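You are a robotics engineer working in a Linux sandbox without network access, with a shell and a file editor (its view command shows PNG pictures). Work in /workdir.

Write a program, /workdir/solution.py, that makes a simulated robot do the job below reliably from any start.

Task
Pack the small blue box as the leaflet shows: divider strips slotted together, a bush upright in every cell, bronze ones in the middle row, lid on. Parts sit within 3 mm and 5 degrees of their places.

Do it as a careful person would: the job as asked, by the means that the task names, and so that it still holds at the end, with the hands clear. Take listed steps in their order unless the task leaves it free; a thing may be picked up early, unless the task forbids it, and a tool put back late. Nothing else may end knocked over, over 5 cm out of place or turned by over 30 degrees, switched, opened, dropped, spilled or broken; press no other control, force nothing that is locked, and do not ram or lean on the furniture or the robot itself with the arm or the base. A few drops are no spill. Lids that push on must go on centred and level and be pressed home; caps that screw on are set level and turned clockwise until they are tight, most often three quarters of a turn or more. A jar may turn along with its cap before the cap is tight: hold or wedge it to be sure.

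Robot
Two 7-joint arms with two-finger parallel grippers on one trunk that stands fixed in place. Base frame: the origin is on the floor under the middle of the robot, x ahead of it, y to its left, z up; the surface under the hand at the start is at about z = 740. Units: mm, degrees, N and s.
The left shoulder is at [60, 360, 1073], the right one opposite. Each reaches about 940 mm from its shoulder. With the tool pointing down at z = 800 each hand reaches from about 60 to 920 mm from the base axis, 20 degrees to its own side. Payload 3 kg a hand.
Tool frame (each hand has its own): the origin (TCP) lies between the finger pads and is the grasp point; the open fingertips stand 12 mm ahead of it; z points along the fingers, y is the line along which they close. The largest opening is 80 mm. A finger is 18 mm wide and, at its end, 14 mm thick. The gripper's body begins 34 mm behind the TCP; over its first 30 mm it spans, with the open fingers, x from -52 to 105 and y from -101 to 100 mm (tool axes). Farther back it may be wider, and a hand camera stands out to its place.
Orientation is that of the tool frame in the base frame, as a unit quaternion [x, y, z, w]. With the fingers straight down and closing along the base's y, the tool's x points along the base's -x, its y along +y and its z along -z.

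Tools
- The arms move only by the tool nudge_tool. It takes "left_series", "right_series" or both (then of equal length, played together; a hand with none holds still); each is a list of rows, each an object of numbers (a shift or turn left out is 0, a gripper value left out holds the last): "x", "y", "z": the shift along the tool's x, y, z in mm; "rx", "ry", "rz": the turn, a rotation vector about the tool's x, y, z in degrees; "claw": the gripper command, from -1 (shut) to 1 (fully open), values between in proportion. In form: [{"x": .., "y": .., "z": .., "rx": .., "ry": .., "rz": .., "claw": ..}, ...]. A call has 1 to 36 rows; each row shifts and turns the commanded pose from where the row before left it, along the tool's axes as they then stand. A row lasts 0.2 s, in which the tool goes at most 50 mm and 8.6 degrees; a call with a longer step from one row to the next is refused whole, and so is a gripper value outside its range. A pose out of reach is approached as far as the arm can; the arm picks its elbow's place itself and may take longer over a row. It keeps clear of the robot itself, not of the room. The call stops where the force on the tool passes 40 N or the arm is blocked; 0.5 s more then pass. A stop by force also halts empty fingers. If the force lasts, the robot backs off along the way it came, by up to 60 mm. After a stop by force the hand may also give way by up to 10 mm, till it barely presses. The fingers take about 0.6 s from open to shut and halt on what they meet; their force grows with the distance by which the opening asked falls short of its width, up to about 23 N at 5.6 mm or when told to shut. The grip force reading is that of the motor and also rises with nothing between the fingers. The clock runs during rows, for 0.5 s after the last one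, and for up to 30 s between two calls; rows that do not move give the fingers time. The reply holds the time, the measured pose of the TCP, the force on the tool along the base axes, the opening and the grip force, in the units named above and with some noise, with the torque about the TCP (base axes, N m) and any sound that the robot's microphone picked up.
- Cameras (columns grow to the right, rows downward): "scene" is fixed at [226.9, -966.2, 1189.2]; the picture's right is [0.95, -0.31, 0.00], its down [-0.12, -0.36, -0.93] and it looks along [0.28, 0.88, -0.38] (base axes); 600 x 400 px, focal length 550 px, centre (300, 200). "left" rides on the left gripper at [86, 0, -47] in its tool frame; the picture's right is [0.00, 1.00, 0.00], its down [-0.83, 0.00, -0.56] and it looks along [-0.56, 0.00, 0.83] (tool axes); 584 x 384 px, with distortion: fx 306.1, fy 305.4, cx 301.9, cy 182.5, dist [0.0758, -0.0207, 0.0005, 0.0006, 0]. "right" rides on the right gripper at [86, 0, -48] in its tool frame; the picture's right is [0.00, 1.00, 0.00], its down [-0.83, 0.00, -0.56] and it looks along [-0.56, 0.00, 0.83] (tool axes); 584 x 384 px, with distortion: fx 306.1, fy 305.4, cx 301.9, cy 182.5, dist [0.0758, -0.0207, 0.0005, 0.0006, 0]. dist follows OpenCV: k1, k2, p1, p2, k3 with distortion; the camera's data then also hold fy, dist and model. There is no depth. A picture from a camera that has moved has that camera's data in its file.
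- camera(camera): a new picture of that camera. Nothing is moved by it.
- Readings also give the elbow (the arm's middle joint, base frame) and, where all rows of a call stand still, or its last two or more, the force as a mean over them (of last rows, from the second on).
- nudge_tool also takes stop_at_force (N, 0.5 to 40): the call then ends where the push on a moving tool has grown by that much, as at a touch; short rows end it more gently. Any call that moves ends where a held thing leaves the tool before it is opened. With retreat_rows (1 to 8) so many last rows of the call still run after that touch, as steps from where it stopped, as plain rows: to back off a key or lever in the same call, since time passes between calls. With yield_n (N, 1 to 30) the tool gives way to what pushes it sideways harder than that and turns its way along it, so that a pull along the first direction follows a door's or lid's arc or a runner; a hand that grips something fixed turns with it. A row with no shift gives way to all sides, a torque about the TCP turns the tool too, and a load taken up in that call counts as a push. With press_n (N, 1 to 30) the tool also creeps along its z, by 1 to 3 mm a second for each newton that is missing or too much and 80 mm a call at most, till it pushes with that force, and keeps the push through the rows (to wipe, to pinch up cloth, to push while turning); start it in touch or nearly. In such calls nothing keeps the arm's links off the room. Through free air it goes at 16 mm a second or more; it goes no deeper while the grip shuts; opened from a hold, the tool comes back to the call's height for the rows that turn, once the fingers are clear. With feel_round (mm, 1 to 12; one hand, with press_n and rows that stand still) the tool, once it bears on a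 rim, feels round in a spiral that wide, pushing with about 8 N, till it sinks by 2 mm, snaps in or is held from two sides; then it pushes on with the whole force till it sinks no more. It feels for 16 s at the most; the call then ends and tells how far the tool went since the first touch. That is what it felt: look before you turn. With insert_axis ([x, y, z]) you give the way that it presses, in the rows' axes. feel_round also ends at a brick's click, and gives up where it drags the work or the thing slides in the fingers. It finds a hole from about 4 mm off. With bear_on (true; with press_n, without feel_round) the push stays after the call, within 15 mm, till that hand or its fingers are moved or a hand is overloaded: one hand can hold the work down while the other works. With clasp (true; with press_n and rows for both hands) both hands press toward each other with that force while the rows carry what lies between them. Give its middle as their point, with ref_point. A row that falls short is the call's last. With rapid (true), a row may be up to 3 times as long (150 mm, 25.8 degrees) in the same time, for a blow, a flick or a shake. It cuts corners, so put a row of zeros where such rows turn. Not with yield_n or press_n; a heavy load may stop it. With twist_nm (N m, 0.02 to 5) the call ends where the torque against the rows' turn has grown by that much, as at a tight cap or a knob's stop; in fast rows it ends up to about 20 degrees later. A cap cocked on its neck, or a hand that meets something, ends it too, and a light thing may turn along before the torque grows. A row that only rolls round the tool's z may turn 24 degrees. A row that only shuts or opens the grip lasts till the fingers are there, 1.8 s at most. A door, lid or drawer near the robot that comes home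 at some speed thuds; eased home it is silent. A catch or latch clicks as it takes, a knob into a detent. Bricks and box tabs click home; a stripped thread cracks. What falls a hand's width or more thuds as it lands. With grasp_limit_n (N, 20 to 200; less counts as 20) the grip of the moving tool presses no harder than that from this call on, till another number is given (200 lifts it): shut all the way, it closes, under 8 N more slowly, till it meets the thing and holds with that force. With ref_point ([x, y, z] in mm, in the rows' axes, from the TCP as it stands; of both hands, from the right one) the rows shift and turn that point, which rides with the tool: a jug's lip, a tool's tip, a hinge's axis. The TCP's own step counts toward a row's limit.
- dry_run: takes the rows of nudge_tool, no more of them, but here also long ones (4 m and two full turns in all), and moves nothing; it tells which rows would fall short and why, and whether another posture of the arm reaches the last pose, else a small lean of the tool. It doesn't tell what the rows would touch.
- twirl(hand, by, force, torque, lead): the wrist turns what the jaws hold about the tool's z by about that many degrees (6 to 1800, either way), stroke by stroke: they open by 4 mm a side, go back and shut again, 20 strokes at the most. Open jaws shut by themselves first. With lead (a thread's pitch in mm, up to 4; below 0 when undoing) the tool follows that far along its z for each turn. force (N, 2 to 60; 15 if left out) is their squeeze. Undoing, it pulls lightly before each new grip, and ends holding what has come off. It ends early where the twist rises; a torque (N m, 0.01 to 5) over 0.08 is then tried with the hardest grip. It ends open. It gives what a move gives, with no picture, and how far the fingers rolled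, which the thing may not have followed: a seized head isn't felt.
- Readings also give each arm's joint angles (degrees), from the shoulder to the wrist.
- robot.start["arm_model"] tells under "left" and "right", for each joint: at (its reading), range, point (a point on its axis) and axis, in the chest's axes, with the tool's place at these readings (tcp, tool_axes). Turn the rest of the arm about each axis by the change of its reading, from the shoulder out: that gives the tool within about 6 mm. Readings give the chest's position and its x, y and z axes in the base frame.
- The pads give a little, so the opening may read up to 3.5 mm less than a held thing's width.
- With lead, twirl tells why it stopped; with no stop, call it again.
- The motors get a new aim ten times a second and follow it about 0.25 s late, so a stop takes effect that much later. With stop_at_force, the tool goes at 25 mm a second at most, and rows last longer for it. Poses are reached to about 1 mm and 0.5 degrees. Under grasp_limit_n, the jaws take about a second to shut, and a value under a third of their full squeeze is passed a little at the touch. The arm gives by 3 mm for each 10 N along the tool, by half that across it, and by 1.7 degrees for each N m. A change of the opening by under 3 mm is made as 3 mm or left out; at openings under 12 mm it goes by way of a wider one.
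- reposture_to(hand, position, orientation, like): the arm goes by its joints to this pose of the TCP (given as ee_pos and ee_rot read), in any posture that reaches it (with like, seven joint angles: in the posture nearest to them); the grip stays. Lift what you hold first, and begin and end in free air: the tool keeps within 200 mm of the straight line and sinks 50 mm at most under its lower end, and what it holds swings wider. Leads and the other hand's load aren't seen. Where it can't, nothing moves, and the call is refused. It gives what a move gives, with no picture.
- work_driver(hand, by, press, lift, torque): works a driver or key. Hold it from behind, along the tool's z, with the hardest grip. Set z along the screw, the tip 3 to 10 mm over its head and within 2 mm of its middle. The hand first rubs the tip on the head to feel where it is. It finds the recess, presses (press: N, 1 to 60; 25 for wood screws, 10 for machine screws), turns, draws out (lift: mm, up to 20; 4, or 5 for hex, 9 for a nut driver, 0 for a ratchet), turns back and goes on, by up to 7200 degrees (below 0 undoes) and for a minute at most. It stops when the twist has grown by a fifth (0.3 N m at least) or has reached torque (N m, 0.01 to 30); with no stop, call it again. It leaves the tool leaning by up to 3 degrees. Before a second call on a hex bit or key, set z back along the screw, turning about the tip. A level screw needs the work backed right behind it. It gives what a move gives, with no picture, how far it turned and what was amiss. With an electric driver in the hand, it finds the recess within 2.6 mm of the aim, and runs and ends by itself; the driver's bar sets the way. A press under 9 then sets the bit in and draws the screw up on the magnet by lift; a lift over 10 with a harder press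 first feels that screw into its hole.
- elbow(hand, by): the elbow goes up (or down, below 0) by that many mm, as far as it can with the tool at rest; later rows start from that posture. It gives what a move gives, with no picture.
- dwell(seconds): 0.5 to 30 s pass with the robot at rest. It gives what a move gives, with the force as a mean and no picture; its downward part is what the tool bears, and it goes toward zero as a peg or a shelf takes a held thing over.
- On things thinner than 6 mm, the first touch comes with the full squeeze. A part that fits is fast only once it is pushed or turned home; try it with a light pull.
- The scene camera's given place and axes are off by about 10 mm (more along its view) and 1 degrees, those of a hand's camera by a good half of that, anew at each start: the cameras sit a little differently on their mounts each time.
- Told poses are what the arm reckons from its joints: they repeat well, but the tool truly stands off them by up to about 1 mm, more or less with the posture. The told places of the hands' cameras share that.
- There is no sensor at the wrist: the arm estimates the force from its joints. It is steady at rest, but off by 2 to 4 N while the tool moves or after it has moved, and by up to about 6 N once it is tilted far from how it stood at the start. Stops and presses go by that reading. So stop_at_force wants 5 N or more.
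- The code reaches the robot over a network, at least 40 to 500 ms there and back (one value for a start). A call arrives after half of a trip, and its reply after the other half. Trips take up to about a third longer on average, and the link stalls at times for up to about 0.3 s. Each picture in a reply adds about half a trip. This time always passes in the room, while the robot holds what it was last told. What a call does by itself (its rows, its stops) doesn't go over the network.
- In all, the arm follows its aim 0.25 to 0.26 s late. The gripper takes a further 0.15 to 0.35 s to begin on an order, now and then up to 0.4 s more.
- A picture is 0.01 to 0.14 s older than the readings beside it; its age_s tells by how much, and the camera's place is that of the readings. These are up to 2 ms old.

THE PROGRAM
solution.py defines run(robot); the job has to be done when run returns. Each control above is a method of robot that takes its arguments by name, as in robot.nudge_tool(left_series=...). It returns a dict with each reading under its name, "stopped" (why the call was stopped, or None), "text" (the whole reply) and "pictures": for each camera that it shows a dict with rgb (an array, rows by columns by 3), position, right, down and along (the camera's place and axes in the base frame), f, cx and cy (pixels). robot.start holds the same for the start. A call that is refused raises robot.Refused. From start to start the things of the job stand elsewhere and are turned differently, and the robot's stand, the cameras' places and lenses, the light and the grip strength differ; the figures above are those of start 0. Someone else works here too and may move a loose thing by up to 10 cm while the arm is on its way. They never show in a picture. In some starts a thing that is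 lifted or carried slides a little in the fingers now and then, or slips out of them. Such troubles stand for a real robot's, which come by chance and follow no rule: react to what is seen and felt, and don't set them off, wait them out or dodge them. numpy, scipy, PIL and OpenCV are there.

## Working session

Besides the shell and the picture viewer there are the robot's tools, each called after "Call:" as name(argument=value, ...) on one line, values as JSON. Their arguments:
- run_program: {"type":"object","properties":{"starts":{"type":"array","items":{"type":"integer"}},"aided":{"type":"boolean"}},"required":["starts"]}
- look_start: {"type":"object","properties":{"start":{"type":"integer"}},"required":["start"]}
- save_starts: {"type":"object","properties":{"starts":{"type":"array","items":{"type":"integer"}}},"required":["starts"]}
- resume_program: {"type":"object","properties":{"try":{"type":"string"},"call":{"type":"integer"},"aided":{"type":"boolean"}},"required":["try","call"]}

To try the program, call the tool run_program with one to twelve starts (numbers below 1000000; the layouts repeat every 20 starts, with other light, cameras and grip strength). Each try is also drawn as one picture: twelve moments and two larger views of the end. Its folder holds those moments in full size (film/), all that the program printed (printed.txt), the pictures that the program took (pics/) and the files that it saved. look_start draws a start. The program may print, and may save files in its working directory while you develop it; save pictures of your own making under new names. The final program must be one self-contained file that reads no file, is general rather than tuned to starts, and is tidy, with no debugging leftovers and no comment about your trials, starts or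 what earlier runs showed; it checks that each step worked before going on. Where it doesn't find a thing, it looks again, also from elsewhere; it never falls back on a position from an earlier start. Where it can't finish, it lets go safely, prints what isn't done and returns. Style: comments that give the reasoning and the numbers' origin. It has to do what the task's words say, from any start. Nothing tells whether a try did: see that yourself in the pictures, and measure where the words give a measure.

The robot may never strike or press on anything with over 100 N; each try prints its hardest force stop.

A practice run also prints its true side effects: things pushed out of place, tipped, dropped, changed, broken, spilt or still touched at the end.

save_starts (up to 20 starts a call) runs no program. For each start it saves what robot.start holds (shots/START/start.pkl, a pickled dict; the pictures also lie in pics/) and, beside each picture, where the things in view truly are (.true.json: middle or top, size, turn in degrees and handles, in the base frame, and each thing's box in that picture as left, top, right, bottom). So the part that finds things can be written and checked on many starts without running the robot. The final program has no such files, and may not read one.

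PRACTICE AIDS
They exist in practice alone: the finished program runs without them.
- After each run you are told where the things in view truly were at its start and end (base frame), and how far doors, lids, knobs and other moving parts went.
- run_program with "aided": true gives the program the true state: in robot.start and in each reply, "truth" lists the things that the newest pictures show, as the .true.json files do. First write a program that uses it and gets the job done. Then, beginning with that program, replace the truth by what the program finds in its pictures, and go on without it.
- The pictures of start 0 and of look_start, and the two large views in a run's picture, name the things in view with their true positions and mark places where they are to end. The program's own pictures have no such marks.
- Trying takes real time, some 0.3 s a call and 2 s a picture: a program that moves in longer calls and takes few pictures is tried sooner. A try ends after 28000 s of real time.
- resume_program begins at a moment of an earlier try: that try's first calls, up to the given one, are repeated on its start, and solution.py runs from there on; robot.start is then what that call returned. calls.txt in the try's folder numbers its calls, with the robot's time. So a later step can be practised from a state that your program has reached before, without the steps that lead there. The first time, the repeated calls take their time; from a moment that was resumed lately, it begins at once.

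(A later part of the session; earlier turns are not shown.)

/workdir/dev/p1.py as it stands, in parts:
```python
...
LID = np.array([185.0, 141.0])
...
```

```bash
cd /workdir && cat > dev/lg.sh <<'EOF'
#!/bin/bash
# lg.sh run from to : all lines in a time window ; lg.sh run : events only
f=/workdir/runs/${1/_/_start}/log.txt
if [ -z "$2" ]; then grep -E '!!!|STRAYS|CELLS|LID|>>|Trace' $f | grep -v 'changed by as much' | cut -c1-${W:-170}
else awk -v a=$2 -v b=$3 '$1>=a && $1<=b' $f | sed -e 's/<advance<run//; s/  */ /g' | cut -c1-${W:-175}; fi
EOF
chmod +x dev/lg.sh; dev/lg.sh 013_33 | head -40; echo; dev/lg.sh 013_30 | head -24
```

```text
  51.1 CELLS - - - - - - - - - - - -
 251.5 !!! Setback TEST DROP bench
 311.2 CELLS - - - - - - - - - - - -
 311.2 STRAYS 286 [(np.float64(1.46), 650, -169, 758, 90), (np.float64(1.45), 651, -169, 758, 90), (np.float64(1.43), 651, -169, 759, 89), (np.float64(1.4), 650, -170, 75
 311.2 STRAYS 63 []
 351.5 STRAYS 9 [(np.float64(1.41), 651, -169, 758, 90)]
 437.4 CELLS - - - - - - - - - - - -
 437.4 STRAYS 266 [(np.float64(1.37), 705, -106, 758, 89)]
 437.4 STRAYS 63 []
 475.7 STRAYS 9 [(np.float64(1.48), 706, -106, 759, 90)]
 561.5 CELLS - - - - - - - - - - - -
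 561.5 STRAYS 237 [(np.float64(1.52), 689, -25, 759, 87), (np.float64(1.45), 688, -24, 759, 89)]
 561.5 STRAYS 63 [(np.float64(1.53), 468, -2, 779, 52), (np.float64(1.41), 545, -65, 782, 88), (np.float64(1.39), 511, -84, 782, 87), (np.float64(1.33), 580, -45, 781, 87
 597.9 STRAYS 9 [(np.float64(1.31), 469, -11, 781, 89)]
 611.2 !!! Setback the fingers missed the fallen bush
 677.0 CELLS - - - - - - - - - - - -
 677.0 STRAYS 252 [(np.float64(1.48), 690, -25, 758, 89), (np.float64(1.41), 689, -25, 759, 90)]
 677.0 STRAYS 63 []
 723.7 STRAYS 9 [(np.float64(1.52), 691, -24, 759, 88)]
 816.2 CELLS - - - - - - - - - - - -
 816.2 STRAYS 262 [(np.float64(1.47), 646, 40, 759, 89), (np.float64(1.42), 648, 40, 758, 88)]
 816.2 STRAYS 63 []
 852.9 STRAYS 9 [(np.float64(1.54), 648, 40, 759, 89)]
 941.0 CELLS - - - - - - - - - - - -
 941.0 STRAYS 272 [(np.float64(1.41), 693, -24, 759, 89), (np.float64(1.35), 691, -24, 760, 90), (np.float64(1.33), 351, -310, 757, 86)]
 941.0 STRAYS 63 [(np.float64(1.42), 545, -65, 781, 87), (np.float64(1.39), 510, -85, 781, 87), (np.float64(1.34), 467, -3, 778, 52), (np.float64(1.27), 538, -68, 787, 88
 986.0 STRAYS 9 [(np.float64(1.29), 548, -67, 780, 89)]
1002.3 !!! Setback the fingers missed the fallen bush
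1062.4 CELLS - - - - - - - - - - - -
1062.4 STRAYS 258 [(np.float64(1.45), 694, -24, 758, 89)]
1062.4 STRAYS 63 []
1100.7 STRAYS 9 [(np.float64(1.52), 696, -24, 758, 89)]
1188.1 CELLS - - - - - - - - - - - -
1188.1 STRAYS 235 [(np.float64(1.47), 694, -104, 758, 90), (np.float64(1.35), 689, -104, 758, 90)]
1188.1 STRAYS 63 []
1227.9 STRAYS 9 [(np.float64(1.48), 694, -104, 758, 90)]

  42.3 CELLS - - - - - - - - - - - -
 219.4 !!! Setback TEST DROP bench
 268.4 CELLS - - - - - - - - - - - -
 268.4 STRAYS 234 [(np.float64(1.49), 473, -436, 758, 87), (np.float64(1.28), 471, -440, 758, 89)]
 268.4 STRAYS 63 []
 308.1 STRAYS 9 [(np.float64(1.34), 473, -436, 758, 88)]
 382.9 CELLS - - - - - - - - - - - -
 461.0 !!! Setback TEST DROP box
 509.1 CELLS b0.6 b1.0 - - - - - - - - - -
 509.1 STRAYS 197 [(np.float64(1.43), 492, -154, 758, 90), (np.float64(1.43), 492, -154, 758, 90)]
 509.1 STRAYS 63 []
 544.2 STRAYS 9 [(np.float64(1.58), 492, -154, 758, 90)]
 618.0 CELLS b0.6 b1.1 - - - - - - - - - -
 650.0 !!! Setback no bronze bush was found
 699.6 CELLS b0.7 b1.0 b1.2 - - - - - - - - -
 710.6 !!! Setback no bronze bush was found
 759.9 CELLS b0.6 b1.1 b1.3 - - - - - - - - -
 840.1 !!! Setback TEST DROP box
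 889.5 CELLS b0.7 b1.2 b1.3 b1.0 s1.8 - - - - - - -
 889.5 STRAYS 168 [(np.float64(1.45), 466, -162, 758, 90)]
 889.5 STRAYS 63 []
 924.2 STRAYS 9 [(np.float64(1.53), 466, -162, 758, 89)]
 998.1 CELLS b0.6 b1.1 b1.2 b0.8 s1.7 - - - - - - -
1069.4 !!! Setback TEST DROP bench
```

```bash
cd /workdir && dev/lg.sh 013_20 | grep -v 'STRAYS [0-9]* \[\]' | head -70 | cut -c1-150;  dev/lg.sh 013_23 | grep -B2 -A1 'stopped on'
```

```text
  45.6 CELLS - - - - - - - - - - - -
 228.8 !!! Setback TEST DROP bench
 282.0 CELLS - - - - - - - - - - - -
 282.0 STRAYS 176 [(np.float64(1.73), 424, -343, 757, 89)]
 323.5 STRAYS 9 [(np.float64(1.56), 424, -343, 758, 88)]
 403.4 CELLS - - - - - - - - - - - -
 403.4 STRAYS 181 [(np.float64(1.78), 455, -280, 757, 89), (np.float64(1.28), 451, -278, 757, 89)]
 443.0 STRAYS 9 [(np.float64(1.69), 455, -280, 758, 90)]
 523.0 CELLS - - - - - - - - - - - -
 566.0      >> stopped in row 4 (right hand): the held thing left the tool; the commanded pose is now the measured one
 566.0 !!! Setback a part slipped out of the right hand
 618.2 CELLS b1.1 - - - - - - - - - - -
 618.2 STRAYS 176 [(np.float64(1.78), 590, -430, 757, 89), (np.float64(1.77), 590, -430, 757, 89), (np.float64(1.73), 590, -430, 757, 89), (np.float64
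 662.3 STRAYS 9 [(np.float64(1.63), 589, -430, 759, 89)]
 741.3 CELLS b1.3 - - - - - - - - - - -
 786.0      >> stopped in row 4 (right hand): the held thing left the tool; the commanded pose is now the measured one
 786.0 !!! Setback a part slipped out of the right hand
 849.0 CELLS b1.0 b1.0 - - - - - - - - - -
 952.3 !!! Setback TEST DROP box
1007.7 CELLS b3.2 b1.1 b0.8 b1.0 s0.5 - - - s3.1 - - -
1088.6 CELLS - b0.9 b0.5 b0.9 s0.2 - - - s2.8 - - -
1179.8 CELLS - b1.0 b0.5 b1.0 s0.6 - - - - - - -
1274.5 !!! Setback TEST DROP bench
1326.2 CELLS b0.9 b0.9 b0.4 b0.8 s0.7 s0.6 s1.8 - - - - -
1326.2 STRAYS 134 [(np.float64(1.58), 666, -300, 757, 88)]
1366.2 STRAYS 9 [(np.float64(1.53), 665, -301, 758, 88)]
1447.4 CELLS b1.0 b0.9 b0.4 b0.9 s0.4 s0.7 s1.9 - - - - -
1495.4      >> stopped in row 5 (right hand): the held thing left the tool; the commanded pose is now the measured one
1495.4 !!! Setback a part slipped out of the right hand
1548.5 CELLS b1.1 b1.0 b0.5 b1.1 s0.6 s0.7 s1.9 s1.7 - - - -
1548.5 STRAYS 121 [(np.float64(1.55), 670, -103, 758, 90), (np.float64(1.5), 671, -103, 757, 89)]
1585.9 STRAYS 9 [(np.float64(1.57), 671, -103, 759, 90)]
1668.1 CELLS b1.0 b0.9 b0.5 b0.9 s0.5 s0.4 s1.8 s1.5 - - - -
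1668.1 STRAYS 129 [(np.float64(1.48), 612, -152, 758, 89), (np.float64(1.48), 612, -152, 758, 89), (np.float64(1.47), 611, -152, 758, 88), (np.float64
1712.5 STRAYS 9 [(np.float64(1.62), 613, -152, 758, 89)]
1793.6 CELLS b1.1 b0.8 b0.5 b1.0 s0.2 s0.5 s1.8 s1.4 - - - -
1818.8      >> stopped in row 24 (right hand): the held thing left the tool; the commanded pose is now the measured one
1818.8 !!! Setback a part slipped out of the right hand
1869.3 CELLS b1.1 b0.9 b0.5 b1.2 s0.4 s0.5 s1.8 s1.5 - - - -
1952.3 !!! Setback TEST DROP box
2004.0 CELLS b1.0 b0.9 b0.5 b1.0 s0.2 s0.6 s1.9 s1.6 s1.0 s1.3 - -
2052.4 !!! Setback no steel bush was found
2104.3 CELLS b1.0 b0.6 b0.4 b1.0 s0.4 s0.6 s1.8 s1.5 s0.9 s1.3 s2.5 -
2104.3 STRAYS 63 [(np.float64(1.4), 498, 47, 786, 72)]
2139.4 STRAYS 9 [(np.float64(1.38), 499, 47, 786, 73)]
2139.4 !!! Setback a fallen bush can't be got at
2194.8 CELLS b1.0 b1.0 b0.6 b1.0 s0.4 s0.6 s1.9 s1.6 s0.9 s1.5 s2.6 -
2294.9 CELLS b1.0 b0.8 b0.4 b0.8 s0.3 s0.6 s1.8 s1.5 s1.0 s1.4 - -
2342.1 !!! Setback no steel bush was found
2393.7 CELLS b1.1 b0.6 b0.5 b1.0 s0.3 s0.7 s1.9 s1.4 s0.9 s1.2 s1.2 -
2393.7 !!! Setback no steel bush was found
2465.4 CELLS b1.1 b0.9 b0.5 b1.0 s0.4 s0.7 s1.9 s1.6 s0.9 s1.4 s1.2 -
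2496.3 !!! Setback no steel bush was found
2545.0 CELLS b0.9 b1.0 b0.6 b1.1 s0.5 s0.7 s1.8 s1.6 s0.8 s1.2 s1.2 -
2545.0 !!! Setback no steel bush was found
2620.1 CELLS b0.8 b0.8 b0.5 b1.0 s0.3 s0.7 s1.9 s1.5 s1.0 s1.6 s1.3 -
2647.3 !!! Setback no steel bush was found
2697.6 CELLS b1.1 b0.9 b0.6 b1.1 s0.5 s0.7 s1.9 s1.6 s0.9 s1.2 s1.3 -
2697.6 !!! Setback no steel bush was found
2769.5 CELLS b1.0 b1.0 b0.6 b1.1 s0.2 s0.6 s1.8 s1.5 s0.9 s1.2 s1.2 -
2797.8 !!! Setback no steel bush was found
2847.4 CELLS b0.8 b0.7 b0.5 b1.0 s0.3 s0.7 s1.9 s1.5 s0.9 s1.5 s1.4 -
2847.4 !!! Setback no steel bush was found
2919.9 CELLS b1.2 b1.0 b0.6 b0.9 s0.3 s0.7 s1.9 s1.6 s0.9 s1.5 s1.3 -
2950.3 !!! Setback no steel bush was found
 637.7 STRAYS 9 [(np.float64(1.65), 645, -196, 758, 90)]
 648.7      >> stopped in row 5 (right hand): the held thing left the tool; the commanded pose is now the measured one
 648.7 !!! Setback the right arm was stopped on its way
 698.3 CELLS b0.4 b0.4 - - - - - - - - - -
--
1110.1 STRAYS 9 [(np.float64(1.56), 723, -399, 758, 89)]
1122.9      >> stopped in row 5 (right hand): the held thing left the tool; the commanded pose is now the measured one
1122.9 !!! Setback the right arm was stopped on its way
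1170.4 CELLS b0.4 b0.4 b0.9 b0.9 s0.7 s0.9 s0.9 - - - - -
```

```bash
cd /workdir; ls; ls dev; wc -l dev/p1.py dev/p2.py dev/stray.py dev/p3.py dev/tail.py; cat dev/mk.sh
```

```text
dev
pics
runs
shots
solution.py
start0
ed.py
exlib.py
lg.sh
m1.py
m2.py
mk.sh
mont.py
off.py
p1.py
p2.py
p3.py
p3_old.py
stray.py
t1.py
t10.py
t11.py
t12.py
t13.py
t14.py
t15.py
t16.py
t17.py
t18.py
t19.py
t2.py
t20.py
t21.py
t22.py
t23.py
t24.py
t25.py
t26.py
t3.py
t4.py
t5.py
t6.py
t7.py
t8.py
t9.py
tail.py
v0.py
vw.py
x_drop.py
x_knock.py
  397 dev/p1.py
  397 dev/p2.py
  140 dev/stray.py
  820 dev/p3.py
   76 dev/tail.py
 1830 total
#!/bin/bash
cd /workdir; cat dev/p1.py dev/p2.py dev/stray.py dev/p3.py > solution.py
[ "$1" = final ] || cat dev/tail.py >> solution.py
python -m py_compile solution.py && rm -rf __pycache__; wc -l solution.py
```

```bash
cd /workdir; cat dev/p1.py
```

```text
"""Pack the small blue box: two long strips, three short strips, four bronze bushes in the
middle row, eight steel bushes, lid (the leaflet's order).

The left hand sets the strips and the lid, the right hand the bushes. Everything is found with
the hand cameras, which are first calibrated on the box. Units: mm, degrees, N; base frame.
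"""
import cv2
import numpy as np
from scipy.ndimage import gaussian_filter, map_coordinates, maximum_filter
from scipy.spatial.transform import Rotation

# Sizes of the parts, measured in calibrated pictures.
TABLE = 740.0                             # bench top, from the task; refined per arm
BOX = np.array([178.5, 134.5, 46.6])      # outside; the box's own x runs along its long side
WALL = 2.8
FLOOR = 3.5                               # the box's floor above the bench
PITCH = 44.0                              # from cell to cell and from strip to strip
STRIP_LENGTH = {"long": 171.6, "short": 127.6}
STRIP_HEIGHT, STRIP_THICK = 32.0, 3.0
SLOT_MOUTH = 3.8                          # half the width of a slot at its chamfered mouth
RACK = np.array([111.0, 140.0, 15.0])     # its x runs along the grooves
RACK_TOP = 38.0                           # top edge of a strip that stands in the rack
RACK_PITCH = 30.0
BUSH_OUT, BUSH_IN, BUSH_HEIGHT = 18.0, 14.0, 40.0
LID = np.array([185.0, 141.0])
SKIRT = 7.7                               # how far the lid comes down over the box's walls
HANDLE = np.array([54.8, 13.3, 16.3])     # as its outline shows it, edges rounded off
HANDLE_TOP = 29.2                         # above the lower edge of the skirt
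BENCH_COLOUR = np.array([190.0, 158.0, 115.0])   # pictures are balanced to give the bench this

UP = np.array([0.0, 0.0, 1.0])


class Setback(Exception):
    """A step went wrong; it can be tried again after a fresh look."""


# ---------------------------------------------------------------------------- geometry

def turn(axis, degrees):
    return Rotation.from_euler(axis, degrees, degrees=True).as_matrix()


def rotvec(degrees):
    return Rotation.from_rotvec(degrees, degrees=True).as_matrix()


def as_rotvec(matrix):
    return Rotation.from_matrix(matrix).as_rotvec(degrees=True)


def heading(degrees):
    return np.array([np.cos(np.radians(degrees)), np.sin(np.radians(degrees)), 0.0])


def bearing(vector):
    return np.degrees(np.arctan2(vector[1], vector[0]))


def wrap(angle, period=360.0):
    return (angle + period / 2) % period - period / 2


def at(point, z):
    return np.array([point[0], point[1], z], float)


def apart(a, b):
    return float(np.hypot(a[0] - b[0], a[1] - b[1]))


def distances(points, place):
    """From each of many points to one place, as seen from above."""
    return np.linalg.norm(points[..., :2] - place[:2], axis=-1)


class Pose:
    """A frame: origin p and axes R (columns)."""

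    def __init__(self, p, R):
        self.p, self.R = np.array(p, float), np.array(R, float)

    @staticmethod
    def flat(x, y, z, yaw):
        return Pose([x, y, z], turn("z", yaw))

    @property
    def yaw(self):
        return bearing(self.R[:, 0])

    def __call__(self, points):
        return np.asarray(points, float) @ self.R.T + self.p

    def __mul__(self, other):
        return Pose(self(other.p), self.R @ other.R)

    def inverse(self):
        return Pose(-self.p @ self.R, self.R.T)

    def local(self, points):
        return (np.asarray(points, float) - self.p) @ self.R

    def shifted(self, by):
        return Pose(self.p + by, self.R)

    def raised(self, by):
        return self.shifted(by * UP)

    def spun(self, degrees):
        return Pose(self.p, self.R @ turn("z", degrees))

    def nudged(self, six):
        """Shifted and turned in its own axes by x, y, z, rx, ry, rz."""
        return self * Pose(six[:3], rotvec(six[3:6]))


def tool_pose(point, yaw, pitch=0.0):
    """Fingers down. The camera looks toward the yaw; the pitch tips its view downward."""
    return Pose(point, turn("z", yaw) @ turn("y", pitch + 180.0))


def tool_yaw(pose):
    return bearing(pose.R[:, 1]) - 90.0


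def box_place(x, y, height, yaw=0.0):
    return Pose.flat(x * PITCH, y * PITCH, FLOOR + height, yaw)


# The leaflet's order. Places are in the box's frame, at the top of a strip or a bush.
STRIP_PLACES = ([("long", box_place(0, y, STRIP_HEIGHT)) for y in (-0.5, 0.5)]
                + [("short", box_place(x, 0, STRIP_HEIGHT, 90)) for x in (0, -1, 1)])
BUSH_PLACES = [("steel" if y else "bronze", box_place(x, y, BUSH_HEIGHT))
               for y in (0, -1, 1) for x in (-1.5, 1.5, -0.5, 0.5)]
LID_PLACE = Pose.flat(0, 0, BOX[2] - SKIRT, 0)


# ---------------------------------------------------------------------------- pictures

class View:
    """One picture of a hand camera, corrected by that arm's latest calibration."""

    def __init__(self, picture, arm):
        self.arm = arm
        self.raw = picture["rgb"]
        axes = np.array([picture["right"], picture["down"], picture["along"]]).T
        self.told = Pose(picture["position"], Rotation.from_matrix(axes).as_matrix())
        self.f = np.array([picture["f"], picture.get("fy", picture["f"])])
        # The centre is told from the picture's corner; array indices count pixel middles.
        self.centre = np.array([picture["cx"], picture["cy"]]) - 0.5
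        self.dist = np.array(picture.get("dist", np.zeros(5)), float)
        self.opening = arm.opening

    @property
    def rgb(self):
        return self.raw * self.arm.balance.astype(np.float32)

    @property
    def camera(self):
        return self.told * self.arm.camera_error

    @property
    def tool(self):
        return self.told * self.arm.mount.inverse()

    def project(self, points):
        q = self.camera.local(points)
        depth = np.maximum(q[..., 2], 1.0)
        x, y = q[..., 0] / depth, q[..., 1] / depth
        k1, k2, p1, p2, k3 = self.dist
        r2 = np.minimum(x * x + y * y, 2.0)   # the polynomial folds back outside the picture
        gain = 1 + r2 * (k1 + r2 * (k2 + r2 * k3))
        u = x * gain + 2 * p1 * x * y + p2 * (r2 + 2 * x * x)
        v = y * gain + p1 * (r2 + 2 * y * y) + 2 * p2 * x * y
        return np.stack([u, v], -1) * self.f + self.centre

    def outline(self, points, margin=0):
        """Mask of the pixels that a convex body covers."""
        mask = np.zeros(self.raw.shape[:2], np.uint8)
        pixels = np.clip(self.project(points), -3000, 3000).astype(np.float32)
        cv2.fillConvexPoly(mask, np.round(cv2.convexHull(pixels)).astype(np.int32), 1)
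        return cv2.dilate(mask, np.ones((2 * margin + 1,) * 2, np.uint8)) > 0

    def clear(self, load=None):
        """Mask of the pixels hidden neither by the fingers nor by a load (tool frame)."""
        hidden = np.zeros(self.raw.shape[:2], bool)
        for side in (-1, 1):
            for section in (((13, 14), (-9, 16)), ((-8, 16), (-34, 34))):    # (z, thickness)
                corners = [[x, side * (self.opening / 2 + y), z] for z, thick in section
                           for x in (-10, 10) for y in (-1, thick)]
                hidden |= self.outline(self.tool(corners), 3)
        if load is not None:
            hidden |= self.outline(self.tool(load), 4)
        return ~hidden

    def sample(self, image, pixels, outside=np.nan):
        where = [pixels[..., 1], pixels[..., 0]]
        if image.ndim == 2:
            return map_coordinates(image, where, output=np.float32, order=1, cval=outside)
        return np.stack([self.sample(image[..., c], pixels, outside) for c in range(3)], -1)

    def sees(self, points, clear=None):
        clear = self.clear() if clear is None else clear
        return self.sample(clear.astype(np.float32), self.project(points), 0.0) > 0.99

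    def rectified(self, points):
        """The picture laid on a grid of points, and where on the grid it shows something."""
        pixels = self.project(points).astype(np.float32)
        image = cv2.remap(self.rgb, pixels, None, cv2.INTER_LINEAR,
                          borderMode=cv2.BORDER_REPLICATE)
        return image, cv2.remap(self.clear().astype(np.float32), pixels, None,
                                cv2.INTER_LINEAR) > 0.99


class Grid:
    """A level raster; rows run along the base's x and columns along its y."""

    def __init__(self, low, high, step):
        self.low, self.step = np.array(low[:2], float), step
        xs, ys = (np.arange(low[i], high[i], step) for i in (0, 1))
        self.xy = np.stack(np.meshgrid(xs, ys, indexing="ij"), -1)
        self.shape = self.xy.shape[:2]

    def points(self, z):
        return np.dstack([self.xy, np.full(self.shape, z)])

    def share(self, views, z, test):
        """For each cell, the share of the views in which test(colour) holds, and their count."""
        hits, count = np.zeros(self.shape), np.zeros(self.shape)
        for view in views:
            image, seen = view.rectified(self.points(z))
            hits += test(image) & seen
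            count += seen
        return hits / np.maximum(count, 1), count

    def blobs(self, mask):
        """Area, middle, long side, short side and yaw of each blob, the largest first."""
        count, labels, stats, _ = cv2.connectedComponentsWithStats(mask.astype(np.uint8))
        found = []
        for k in range(1, count):
            area = stats[k, cv2.CC_STAT_AREA] * self.step ** 2
            if area > 100:
                middle, (a, b), yaw = cv2.minAreaRect(self.xy[labels == k].astype(np.float32))
                found.append((area, np.array(middle), max(a, b) + self.step,
                              min(a, b) + self.step, yaw if a > b else yaw + 90))
        return sorted(found, key=lambda blob: -blob[0])


# All of the bench that the hands can work on.
BENCH = Grid((230, -680), (1030, 560), 2.0)


def warmth(rgb):
    """Red against blue, whatever the brightness: -1 is pure blue, 0 grey, 1 pure orange."""
    return (rgb[..., 0] - rgb[..., 2]) / (rgb[..., 0] + rgb[..., 2] + 8.0)


def is_blue(rgb):
    return warmth(rgb) < -0.35


# ---------------------------------------------------------------------------- edge fitting

class Edges:
    """Points on a model's edges, each with the edge's direction and a way out of the face."""

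    def __init__(self, points, along, outward):
        self.points = np.array(points, float).reshape(-1, 3)
        self.along = np.broadcast_to(np.array(along, float), self.points.shape)
        self.outward = np.broadcast_to(np.array(outward, float), self.points.shape)

    @staticmethod
    def line(a, b, outward, step):
        a, b = np.array(a, float), np.array(b, float)
        length = np.linalg.norm(b - a)
        return Edges(np.linspace(a, b, max(3, int(length / step))), (b - a) / length, outward)

    @staticmethod
    def circle(radius, z, sign, count=72):
        rays = np.array([heading(a) for a in np.arange(count) * 360.0 / count])
        return Edges(rays * radius + z * UP, np.cross(UP, rays), sign * rays)

    @staticmethod
    def join(parts):
        return Edges(*(np.vstack([getattr(part, name) for part in parts])
                       for name in ("points", "along", "outward")))


def block_outline(size, eye, base=0.0, trim=3.0, step=2.5, grazing=(0.0,)):
    """The edges of a block that make its outline as seen from eye (in the block's frame).

    A side face counts as seen from a certain slope on; grazing lists the slopes to allow for.
    """
    half = size / 2
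    middle = (base + half[2]) * UP
    eye, parts = eye - middle, []
    limits = [half + slope * abs(eye[2]) * np.array([1, 1, 0]) for slope in grazing]
    for axis in range(3):
        i, j = (k for k in range(3) if k != axis)
        for si in (-1, 1):
            for sj in (-1, 1):
                if any((si * eye[i] > limit[i]) != (sj * eye[j] > limit[j]) for limit in limits):
                    out = si * np.eye(3)[i] + sj * np.eye(3)[j]
                    run = np.eye(3)[axis] * (half[axis] - trim)
                    parts.append(Edges.line(middle + out * half - run, middle + out * half + run,
                                            out, step))
    return Edges.join(parts)


def blue_border(steps, inside, outside):
    """How strongly a colour step leads from a blue thing to something that isn't blue."""
    within, beyond = inside[..., 2] - inside[..., 0], outside[..., 2] - outside[..., 0]
    return (steps[..., 0] - steps[..., 2]) * (within > 5) * (beyond < 0.6 * within)


def darker_outside(steps, inside, outside):
    return -steps.mean(-1)


def any_border(steps, inside, outside):
    return np.sqrt((steps ** 2).mean(-1))


def search_edges(view, clear, pose, edges, contrast, reach):
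    """Look across each model edge, reach pixels to either side, for the real one.

    Returns the visible model points, the pixels found, the edges' normals in the picture and
    the strength of each find.
    """
    pixels = view.project(pose(edges.points))
    tangent = view.project(pose(edges.points + 0.2 * edges.along)) - pixels
    normal = tangent[:, ::-1] * [1, -1] / (np.linalg.norm(tangent, axis=1)[:, None] + 1e-9)
    out = view.project(pose(edges.points + 0.2 * edges.outward)) - pixels
    normal *= np.where((out * normal).sum(1) < 0, -1, 1)[:, None]
    offsets = np.arange(-reach - 4, reach + 4.1, 0.5)
    track = pixels[:, None] + offsets[:, None] * normal[:, None]
    free = view.sample(clear.astype(np.float32), track, 0.0) > 0.99
    visible = free[:, np.abs(offsets) <= 4].all(1)
    colours = view.sample(view.rgb, track[visible], 0.0)
    free = free[visible, :-8] & free[visible, 8:]
    offsets = offsets[4:-4]
    # A step is taken over 2 pixels, the colours on its two sides 2 pixels away from it.
    response = free * np.maximum(contrast(colours[:, 6:-2] - colours[:, 2:-6],
                                          colours[:, :-8], colours[:, 8:]), 0)
    nearness = np.exp(-0.5 * (offsets / reach) ** 2) * (np.abs(offsets) <= reach)
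    peaks = response >= maximum_filter(response, (1, 5))
    window = (response * peaks * nearness).argmax(1).clip(3, len(offsets) - 4)[:, None]
    window = window + np.arange(-3, 4)
    around = np.take_along_axis(response, window, 1)
    strength = around[:, 3]
    weight = np.maximum(around - 0.5 * strength[:, None], 0) + 1e-9
    shift = (weight * offsets[window]).sum(1) / weight.sum(1)
    found = pixels[visible] + shift[:, None] * normal[visible]
    return edges.points[visible], found, normal[visible], strength


class Fit:
    """Moves a model until its edges lie on those in the pictures.

    place(x, view) gives the model's pose for the parameters x, and edges(eye) its edges as
    seen from a point in its own frame. spread says how far each parameter may plausibly be
    from its first value. Afterwards share is the part of the visible edge points that lie
    within snug pixels of the model, and doubt is each parameter's standard error.
    """

    def __init__(self, views, place, edges, contrast, first, spread, reaches,
                 load=None, least=6.0, snug=1.0):
        first, spread = np.array(first, float), np.array(spread, float)
        clear = [view.clear(load) for view in views]
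        self.x, self.share, self.count, self.doubt = first, 0.0, 0, spread
        for reach in reaches:
            finds, visible = [], 0
            for view, mask in zip(views, clear):
                pose = place(self.x, view)
                points, pixels, normal, strength = search_edges(
                    view, mask, pose, edges(pose.local(view.camera.p)), contrast, reach)
                good = strength > least
                visible += len(good)
                finds.append((view, points[good], pixels[good], normal[good]))

            def misfit(x):
                return np.concatenate([((view.project(place(x, view)(points)) - pixels)
                                        * normal).sum(1) for view, points, pixels, normal in finds])

            # Cauchy weights, renewed a few times, let stray finds fade out.
            scale = max(0.4, reach / 6)
            for _ in range(4):
                error = misfit(self.x)
                slope = np.array([misfit(self.x + 0.01 * e) - error
                                  for e in np.eye(len(first))]).T / 0.01
                weight = 1 / (1 + (error / scale) ** 2)
                normal_matrix = (slope.T * weight) @ slope + np.diag(spread ** -2)
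                pull = slope.T @ (weight * error) + (self.x - first) / spread ** 2
                self.x = self.x - np.linalg.solve(normal_matrix, pull)
            self.count = int((np.abs(misfit(self.x)) < snug).sum())
            self.share = self.count / max(visible, 1)
            self.doubt = np.sqrt(np.diag(np.linalg.inv(normal_matrix)))
```

```bash
cd /workdir; cat dev/p2.py
```

```text
# ---------------------------------------------------------------------------- the box

# Seen at under 15 degrees, a glossy blue face may mirror the bench and pass for it.
MIRRORING = np.tan(np.radians(15))


def box_edges(eye):
    return block_outline(BOX, eye, grazing=(0.0, MIRRORING))


def spot_box(views, bench):
    """Rough middle and yaw of the box: the one large blue patch on the bench, or None."""
    blue, _ = BENCH.share(views, TABLE + 30, is_blue)
    cell = cv2.getStructuringElement(cv2.MORPH_ELLIPSE, (21, 21))    # bridges packed bushes
    patches = cv2.morphologyEx((blue > 0.4).astype(np.uint8), cv2.MORPH_CLOSE, cell)
    for _, middle, length, width, yaw in BENCH.blobs(patches):
        if 165 < length < 235 and 120 < width < 190 and bench.margin(middle) > 30:
            return Pose.flat(*middle, TABLE, yaw)
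    return None


def best_fit(make, guess, radius):
    """The fit that starts at the guess if it is good, else the best of those round it."""
    fits = [make(guess.p)]
    if fits[0].share < 0.68 or apart(fits[0].x, guess.p) > radius / 2:
        fits += [make(guess.p + radius * heading(d)) for d in range(0, 360, 60)]
    return max(fits, key=lambda fit: fit.share - 0.01 * apart(fit.x, guess.p))


def fit_box(views, guess, load=None):
    """The box's pose from its outline, or None where the pictures don't fix it.

    Its height is left a little free, since the arm's error changes with its posture.
    """
    def make(start):
        return Fit(views, lambda x, _: Pose.flat(*x), box_edges, blue_border,
                   [*start[:2], views[0].arm.table, guess.yaw], [20, 20, 1, 20], (20, 10, 5, 2.5),
                   load)

    fit = best_fit(make, guess, 6)
    if fit.share < 0.6 or fit.count < 40 or fit.doubt.max() > 0.9:
        return None
    return Pose.flat(*fit.x)


def calibrate(arm, views, guess):
    """Find how the camera truly sits on its hand, and the bench's height for this arm.

    The box stands still while the hand turns and tips, so only the right correction makes all
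    its outlines agree. Returns the box's pose, or None where they don't agree.
    """
    def place(x, _):
        arm.camera_error = Pose(x[4:7], rotvec(x[7:10]))
        return Pose.flat(*x[:4])

    def make(start):
        # The mount is off by some 6 mm and 0.6 degrees (the task). Hundreds of edge points
        # share each picture's pose error, so the spreads are narrowed to keep their say.
        return Fit(views, place, box_edges, blue_border, [*start[:2], TABLE, guess.yaw] + [0] * 6,
                   [20, 20, 0.2, 20, 3, 3, 3, 0.5, 0.5, 0.5], (40, 30, 30, 20, 12, 6, 3, 2.5),
                   least=12)

    before = arm.camera_error
    fit = best_fit(make, guess, 10)
    if fit.share < 0.6:
        arm.camera_error = before
        return None
    arm.table = fit.x[2]
    return place(fit.x, None)


# ---------------------------------------------------------------------------- bushes

# The rim is chamfered by a millimetre, so its edges lie that much under its top.
RIM_EDGES = Edges.join([Edges.circle(BUSH_IN, -1, -1), Edges.circle(BUSH_OUT, -1, 1)])


def ring_score(view, grid, z):
    """How much a bush's rim at height z stands out, for a middle at each cell of the grid.

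    All the way round, a rim is lighter than the bore and unlike what lies outside it.
    """
    image, seen = view.rectified(grid.points(z))
    image, seen = np.log(image + 10), seen.astype(np.float32)
    total, count = np.zeros(grid.shape, np.float32), np.zeros(grid.shape, np.float32)
    rays = [heading(a) / grid.step for a in range(0, 360, 15)]
    for ray in rays:
        def moved(source, radius):
            shift = np.array([[1, 0, -radius * ray[1]], [0, 1, -radius * ray[0]]])
            return cv2.warpAffine(source, shift, grid.shape[::-1])
        bore, rim, beyond = (moved(image, r) for r in (BUSH_IN - 2, BUSH_IN + 2, BUSH_OUT + 2.5))
        lighter = np.clip((rim - bore).max(-1) / 0.3, -1, 1)
        unlike = np.clip(np.ptp(rim - beyond, axis=-1) / 0.2 + (rim - beyond).max(-1) / 0.4, 0, 1)
        valid = moved(seen, BUSH_OUT + 2.5) > 0.99
        total += valid * lighter * (0.4 + 0.6 * unlike)
        count += valid
    return total / np.maximum(count, 0.85 * len(rays))


class Bush:
    """An upright bush: its middle, how surely it was seen (up to 2) and its rim's warmth."""

    def __init__(self, middle, quality, tint):
        self.middle, self.quality, self.tint = middle, quality, tint

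    @property
    def kind(self):
        # Steel rims measure under 0.12, bronze ones over 0.3 unless they glint.
        return "bronze" if self.tint > 0.19 else "steel"


def spot_bushes(view, low, high, z):
    """The upright bushes that one picture shows between two corners, their rims at height z."""
    grid = Grid(low, high, 1.5)
    score = ring_score(view, grid, z)
    smooth = gaussian_filter(score, 1.0)
    peaks = (score > 0.7) & (smooth >= maximum_filter(smooth, 15))
    bushes = []
    for guess, ring in zip(grid.xy[peaks], score[peaks]):
        size = 200 / np.linalg.norm(view.camera.p - at(guess, z))    # pixels grow when near
        fit = Fit([view], lambda x, _: Pose.flat(x[0], x[1], z, 0), lambda eye: RIM_EDGES,
                  any_border, guess, [10, 10], (max(4, 4 * size), max(2.5, 2 * size), 2),
                  snug=max(1.0, size))
        # A rim in full view scores over 0.9 and other things under 0.8; between them, a rim
        # that is partly hidden still fits well where it shows.
        if ring > 0.85 or (ring > 0.7 and fit.share > 0.62):
            rim = Edges.circle((BUSH_IN + BUSH_OUT) / 2, 0, 1).points + at(fit.x, z)
            tints = warmth(view.sample(view.rgb, view.project(rim[view.sees(rim)])))
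            bushes.append(Bush(fit.x, ring + fit.share, float(np.percentile(tints, 65))))
    return bushes


def bush_body():
    return np.vstack([Edges.circle(BUSH_OUT, z, 1, 24).points for z in (0, -BUSH_HEIGHT)])


def merge_bushes(sightings):
    """One bush for each group of sightings, the surest first."""
    bushes = []
    for seen in sorted(sightings, key=lambda bush: -bush.quality):
        twin = next((b for b in bushes if apart(b.middle, seen.middle) < 2 * BUSH_IN), None)
        if twin is None:
            bushes.append(seen)
        elif apart(twin.middle, seen.middle) < 6:
            twin.tint = max(twin.tint, seen.tint)
    return bushes


def read_cells(views, box, known):
    """For each cell, the bush that stands in it (its middle in the box's frame), or None.

    Unless one is known to have gone in, two pictures have to agree: from one side, a bush
    that lies on top can pass for it.
    """
    rims = box.p[2] + FLOOR + BUSH_HEIGHT
    seen = [bush for view in views for bush in spot_bushes(view, box.p - 125, box.p + 125, rims)]
    cells = []
    for (_, place), before in zip(BUSH_PLACES, known):
        near = [bush for bush in seen if apart(bush.middle, box(place.p)) < 5]
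        if len(near) < (1 if before else 2):
            cells.append(None)
            continue
        middle = np.median([box.local(at(bush.middle, rims))[:2] for bush in near], axis=0)
        cells.append(Bush(middle, 2.0, np.median([bush.tint for bush in near])))
    return cells


# ---------------------------------------------------------------------------- bench and leaflet

def balance(arm, views):
    """Take out this camera's cast and brightness: most of the bench's middle is bare."""
    middle = Grid((540, -500), (700, 400), 6.0).points(TABLE)
    arm.balance = np.ones(3)
    colours = np.vstack([image[seen] for image, seen in (v.rectified(middle) for v in views)])
    arm.balance = BENCH_COLOUR / np.median(colours[warmth(colours) > 0.1], axis=0)


def brightness(rgb):
    return rgb.sum(-1) / BENCH_COLOUR.sum()


def is_bench(rgb):
    return (np.abs(warmth(rgb) - warmth(BENCH_COLOUR)) < 0.075) & (brightness(rgb) > 0.5)


def is_paper(rgb):
    return (np.abs(warmth(rgb) - 0.03) < 0.12) & (brightness(rgb) > 0.6)


class Bench:
    """The bench's near and side edges, and the leaflet that leans at its back."""

    LEAFLET_RUN = 0.53      # it leans back by 28 degrees: so much for each mm of height

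    def __init__(self, views):
        bare, count = BENCH.share(views, TABLE, is_bench)
        xs, ys = BENCH.xy[:, 0, 0], BENCH.xy[0, :, 1]
        rows = bare[:, (ys > -550) & (ys < 400)].mean(1) > 0.4
        self.near = xs[np.convolve(rows, np.ones(10), "same").argmax()]
        columns = bare[(xs > self.near + 20) & (xs < self.near + 350)].mean(0) > 0.6
        self.right, self.left = ys[columns].min(), ys[columns].max()
        paper, _ = BENCH.share(views, TABLE, is_paper)
        paper = (paper > 0.6) & (ys > self.right + 30) & (ys < self.left - 30)
        # The leaflet is 420 wide; its blank lower margin is the first wide band of white.
        wide = (paper.sum(1) * BENCH.step > 200) & (xs > self.near + 300)
        if not wide.any():
            raise Setback("the leaflet wasn't found")
        self.back = xs[wide.argmax()] - 4
        foot = paper[np.abs(xs - self.back - 15) < 20].any(0).astype(float)
        middle = ys[np.convolve(foot, np.ones(int(420 / BENCH.step)), "same").argmax()]
        self.leaflet = middle - 225, middle + 225

    def leaflet_gap(self, points):
        """How far the nearest of the points stays from the leaflet."""
        x, y, z = np.asarray(points).reshape(-1, 3).T
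        before = self.back + (z - TABLE) * self.LEAFLET_RUN - x
        return np.max([before, self.leaflet[0] - y, y - self.leaflet[1]], axis=0).min()

    def margin(self, point):
        """How far a point lies inside the free part of the bench."""
        return min(point[0] - self.near, self.back - point[0],
                   point[1] - self.right, self.left - point[1])


# ---------------------------------------------------------------------------- strips

def top_edges(kind):
    """The long edges of a strip's top face. Its frame lies in the middle of that face."""
    half, thick = STRIP_LENGTH[kind] / 2, STRIP_THICK / 2
    slots = (-PITCH, 0, PITCH) if kind == "long" else ()
    cuts = [-half, *(slot + side * SLOT_MOUTH for slot in slots for side in (-1, 1)), half]
    return Edges.join([Edges.line([a + 1.5, side * thick, 0], [b - 1.5, side * thick, 0],
                                  [0, side, 0], 1.0)
                       for a, b in zip(cuts[::2], cuts[1::2]) for side in (-1, 1)])


def spot_rack(views, bench):
    """The rack's middle and yaw (x along its grooves).

    It is the largest dark brown patch. Its yaw is that at which the light top edges of the
    strips fall on lines RACK_PITCH apart.
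    """
    dark, _ = BENCH.share(views, TABLE + RACK[2],
                          lambda rgb: (brightness(rgb) < 0.7) & (warmth(rgb) > 0.03))
    dark *= (BENCH.xy[..., 0] > bench.near) & (BENCH.xy[..., 0] < bench.back)
    middle = BENCH.xy.reshape(-1, 2)[gaussian_filter(dark, 35 / BENCH.step).argmax()]
    grid = Grid(middle - 140, middle + 140, 1.0)
    ridges, count = np.zeros((2, *grid.shape))
    for view in views:
        image, seen = view.rectified(grid.points(view.arm.table + RACK_TOP))
        ridges += seen * cv2.morphologyEx(np.log(brightness(image) + 0.05), cv2.MORPH_TOPHAT,
                                          cv2.getStructuringElement(cv2.MORPH_ELLIPSE, (9, 9)))
        count += seen
    ridges = gaussian_filter(ridges / np.maximum(count, 1), 1.0)

    def sweep(yaw, along, across):
        cells = 140 + across[:, None, None] * heading(yaw + 90) + along[:, None] * heading(yaw)
        return map_coordinates(ridges, [cells[..., 0], cells[..., 1]], order=1)

    comb = np.arange(4 * RACK_PITCH + 1) % RACK_PITCH == 0
    yaws = np.arange(-180, 0, 1.0)
    scores = np.array([np.correlate(sweep(yaw, np.arange(-45, 46, 3), np.arange(-90, 91)).mean(1),
                                    comb, "valid") for yaw in yaws])
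    best, shift = np.unravel_index(scores.argmax(), scores.shape)
    return Pose.flat(*middle, TABLE, yaws[best]).nudged([0, shift - 30, 0, 0, 0, 0])


def centre_rack(view, rack):
    """Correct the rack's place along its grooves by its two ends, seen from near; or None.

    It is darker than the bench and, unlike a shadow, redder. At the end nearer to the camera
    the end face shows too, so the far end is the one to go by.
    """
    if (rack.p - view.camera.p) @ rack.R[:, 0] < 0:
        rack = rack.spun(180)
    along = np.arange(-RACK[0] / 2 - 35, RACK[0] / 2 + 35.1)
    points = rack([[[x, y, RACK[2]] for x in along] for y in range(-50, 51, 2)])
    red, green, _ = np.log(view.sample(view.rgb + 1, view.project(points), 1.0)).T
    rise = np.correlate(np.median(3 * (red - green) - green, 1), [-1, -1, -1, 0, 1, 1, 1], "same")
    span = int(RACK[0]) + 2
    near, far = np.minimum(maximum_filter(rise, 7)[:-span], 1.2), -rise[span:]
    best = (near * far * (far > 0))[4:-4].argmax() + 4
    if min(near[best], far[best]) < 0.4:
        return None
    return rack.nudged([along[best + span] - RACK[0] / 2, 0, 0, 0, 0, 0])


def strips_in_rack(views, rack):
    """Kind and pose of each strip that stands in the rack: long ones are grey, short ones tan."""
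    strips = []
    for groove in range(-2, 3):
        pose = rack.nudged([0, groove * RACK_PITCH, RACK_TOP, 0, 0, 0])
        tops, lifts = [], []
        for view in views:
            lines = pose([[[x, y, 0] for x in range(-38, 39, 4)] for y in (-2, -1, 0, 1, 2, -9, 9)])
            if view.sees(lines).all():
                colours = np.median(view.sample(view.rgb, view.project(lines)), axis=1)
                top = colours[brightness(colours[:5]).argmax()]
                tops.append(warmth(top))
                lifts.append(brightness(top) / brightness(colours[5:]).mean())
        if tops and np.median(lifts) > 1.3:
            strips.append(("long" if np.median(tops) < 0.2 else "short", pose))
    return strips


def fit_strip(view, kind, guess, reaches=(20, 8, 3)):
    """A standing strip's pose from its light top face (not its place along itself), or None."""
    def place(x, _):
        return guess.nudged([0, x[0], 0, 0, 0, x[1]])

    fit = Fit([view], place, lambda eye: top_edges(kind), darker_outside, [0, 0], [5, 5],
              reaches, least=10)
    return place(fit.x, view) if fit.share > 0.45 and fit.count > 40 else None


def strip_in_box(views, kind, pose):
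    """Whether a strip's top shows at its place. An empty place scores under 0.1."""
    fit = Fit(views, lambda x, _: pose.nudged([0, x[0], x[1], 0, 0, x[2]]),
              lambda eye: top_edges(kind), darker_outside, [0] * 3, [2, 2, 2], (5, 3), least=10)
    return fit.share > 0.35 and np.abs(fit.x).max() < 3


def strip_body(kind):
    half = STRIP_LENGTH[kind] / 2
    return np.array([[x, y, z] for x in (-half, half) for y in (-1.5, 1.5)
                     for z in (0, -STRIP_HEIGHT)])


def held_strip(view, kind, guess):
    """Where a strip sits in the fingers (tool frame), seen against the blue box; or None.

    The camera lies almost in the strip's plane. It sees the near end's lower corner, which
    tells the place along the strip, and the strip's width, which tells its distance.
    """
    end = np.sign(guess.R[0, 0])
    size = np.array([STRIP_LENGTH[kind], STRIP_THICK, STRIP_HEIGHT])
    shifts = np.arange(-12, 12.1, 0.25)
    corner = (view.tool * guess)([[[end * (size[0] / 2 + s - 1), y, 1 - STRIP_HEIGHT]
                                   for s in shifts] for y in np.arange(-2.5, 2.6, 0.5)])
    bare = ~(warmth(view.sample(view.rgb, view.project(corner))) > -0.2).any(0)
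    if bare[0] or not bare.any():
        return None
    guess = guess.nudged([end * shifts[bare.argmax()], 0, 0, 0, 0, 0])

    def edges(eye):
        outline = block_outline(size, eye, -STRIP_HEIGHT, trim=0.5, step=0.7)
        near = guess(outline.points)[:, 0] > 33      # farther on, the fingers are behind it
        return Edges(outline.points[near], outline.along[near], -outline.outward[near])

    def place(x, _):
        return view.tool * guess.nudged([x[0], x[1], x[2], 0, x[3], x[4]])

    fit = Fit([view], place, edges, blue_border, [0] * 5, [2, 1, 1, 1, 0.5], (8, 4, 2.5), least=12)
    # Against the blue, the light end looks half a millimetre longer than it is.
    held = view.tool.inverse() * place(fit.x - [end * 0.5, 0, 0, 0, 0], view)
    return held if fit.share > 0.45 else None


# ---------------------------------------------------------------------------- the lid

def handle_edges(eye):
    """The lid is clear, so it is told by its blue handle. Its frame lies level with its foot."""
    return block_outline(HANDLE, eye, HANDLE_TOP - HANDLE[2], step=1.0, grazing=(MIRRORING,))


def handle_body():
    return np.array([[x, y, HANDLE_TOP - z] for x in (-28, 28) for y in (-7, 7) for z in (0, 18)])


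def on_bench(lid):
    return lid.p[2] < TABLE + 5


def fit_lid(views, guess):
    """The lid's pose, or None. Off the bench its height and lean are fitted too."""
    if on_bench(guess):
        guess = Pose.flat(*guess.p[:2], views[0].arm.table, guess.yaw)
    loose = 0.01 if on_bench(guess) else 8
    fit = Fit(views, lambda x, _: guess.nudged(x), handle_edges, blue_border, [0] * 6,
              [10, 10, loose, loose, loose, 10], (10, 5, 2.5), least=12, snug=1.5)
    if fit.share < 0.6 or fit.count < 40 or fit.doubt.max() > 2:
        return None
    return guess.nudged(fit.x)


def spot_lid(views, bench):
    """The lid on the bench, on the box or half-way between, or None."""
    for z in TABLE + LID_PLACE.p[2] * np.array([0, 1.1, 0.6]):
        blue, _ = BENCH.share(views, z + HANDLE_TOP - 5, is_blue)
        for _, middle, length, width, yaw in BENCH.blobs(blue > 0.55):
            if 42 < length < 80 and width < 35 and bench.leaflet_gap(at(middle, TABLE)) > 20:
                lid = fit_lid(views, Pose.flat(*middle, z, yaw))
                if lid is not None:
                    return lid
    return None
```

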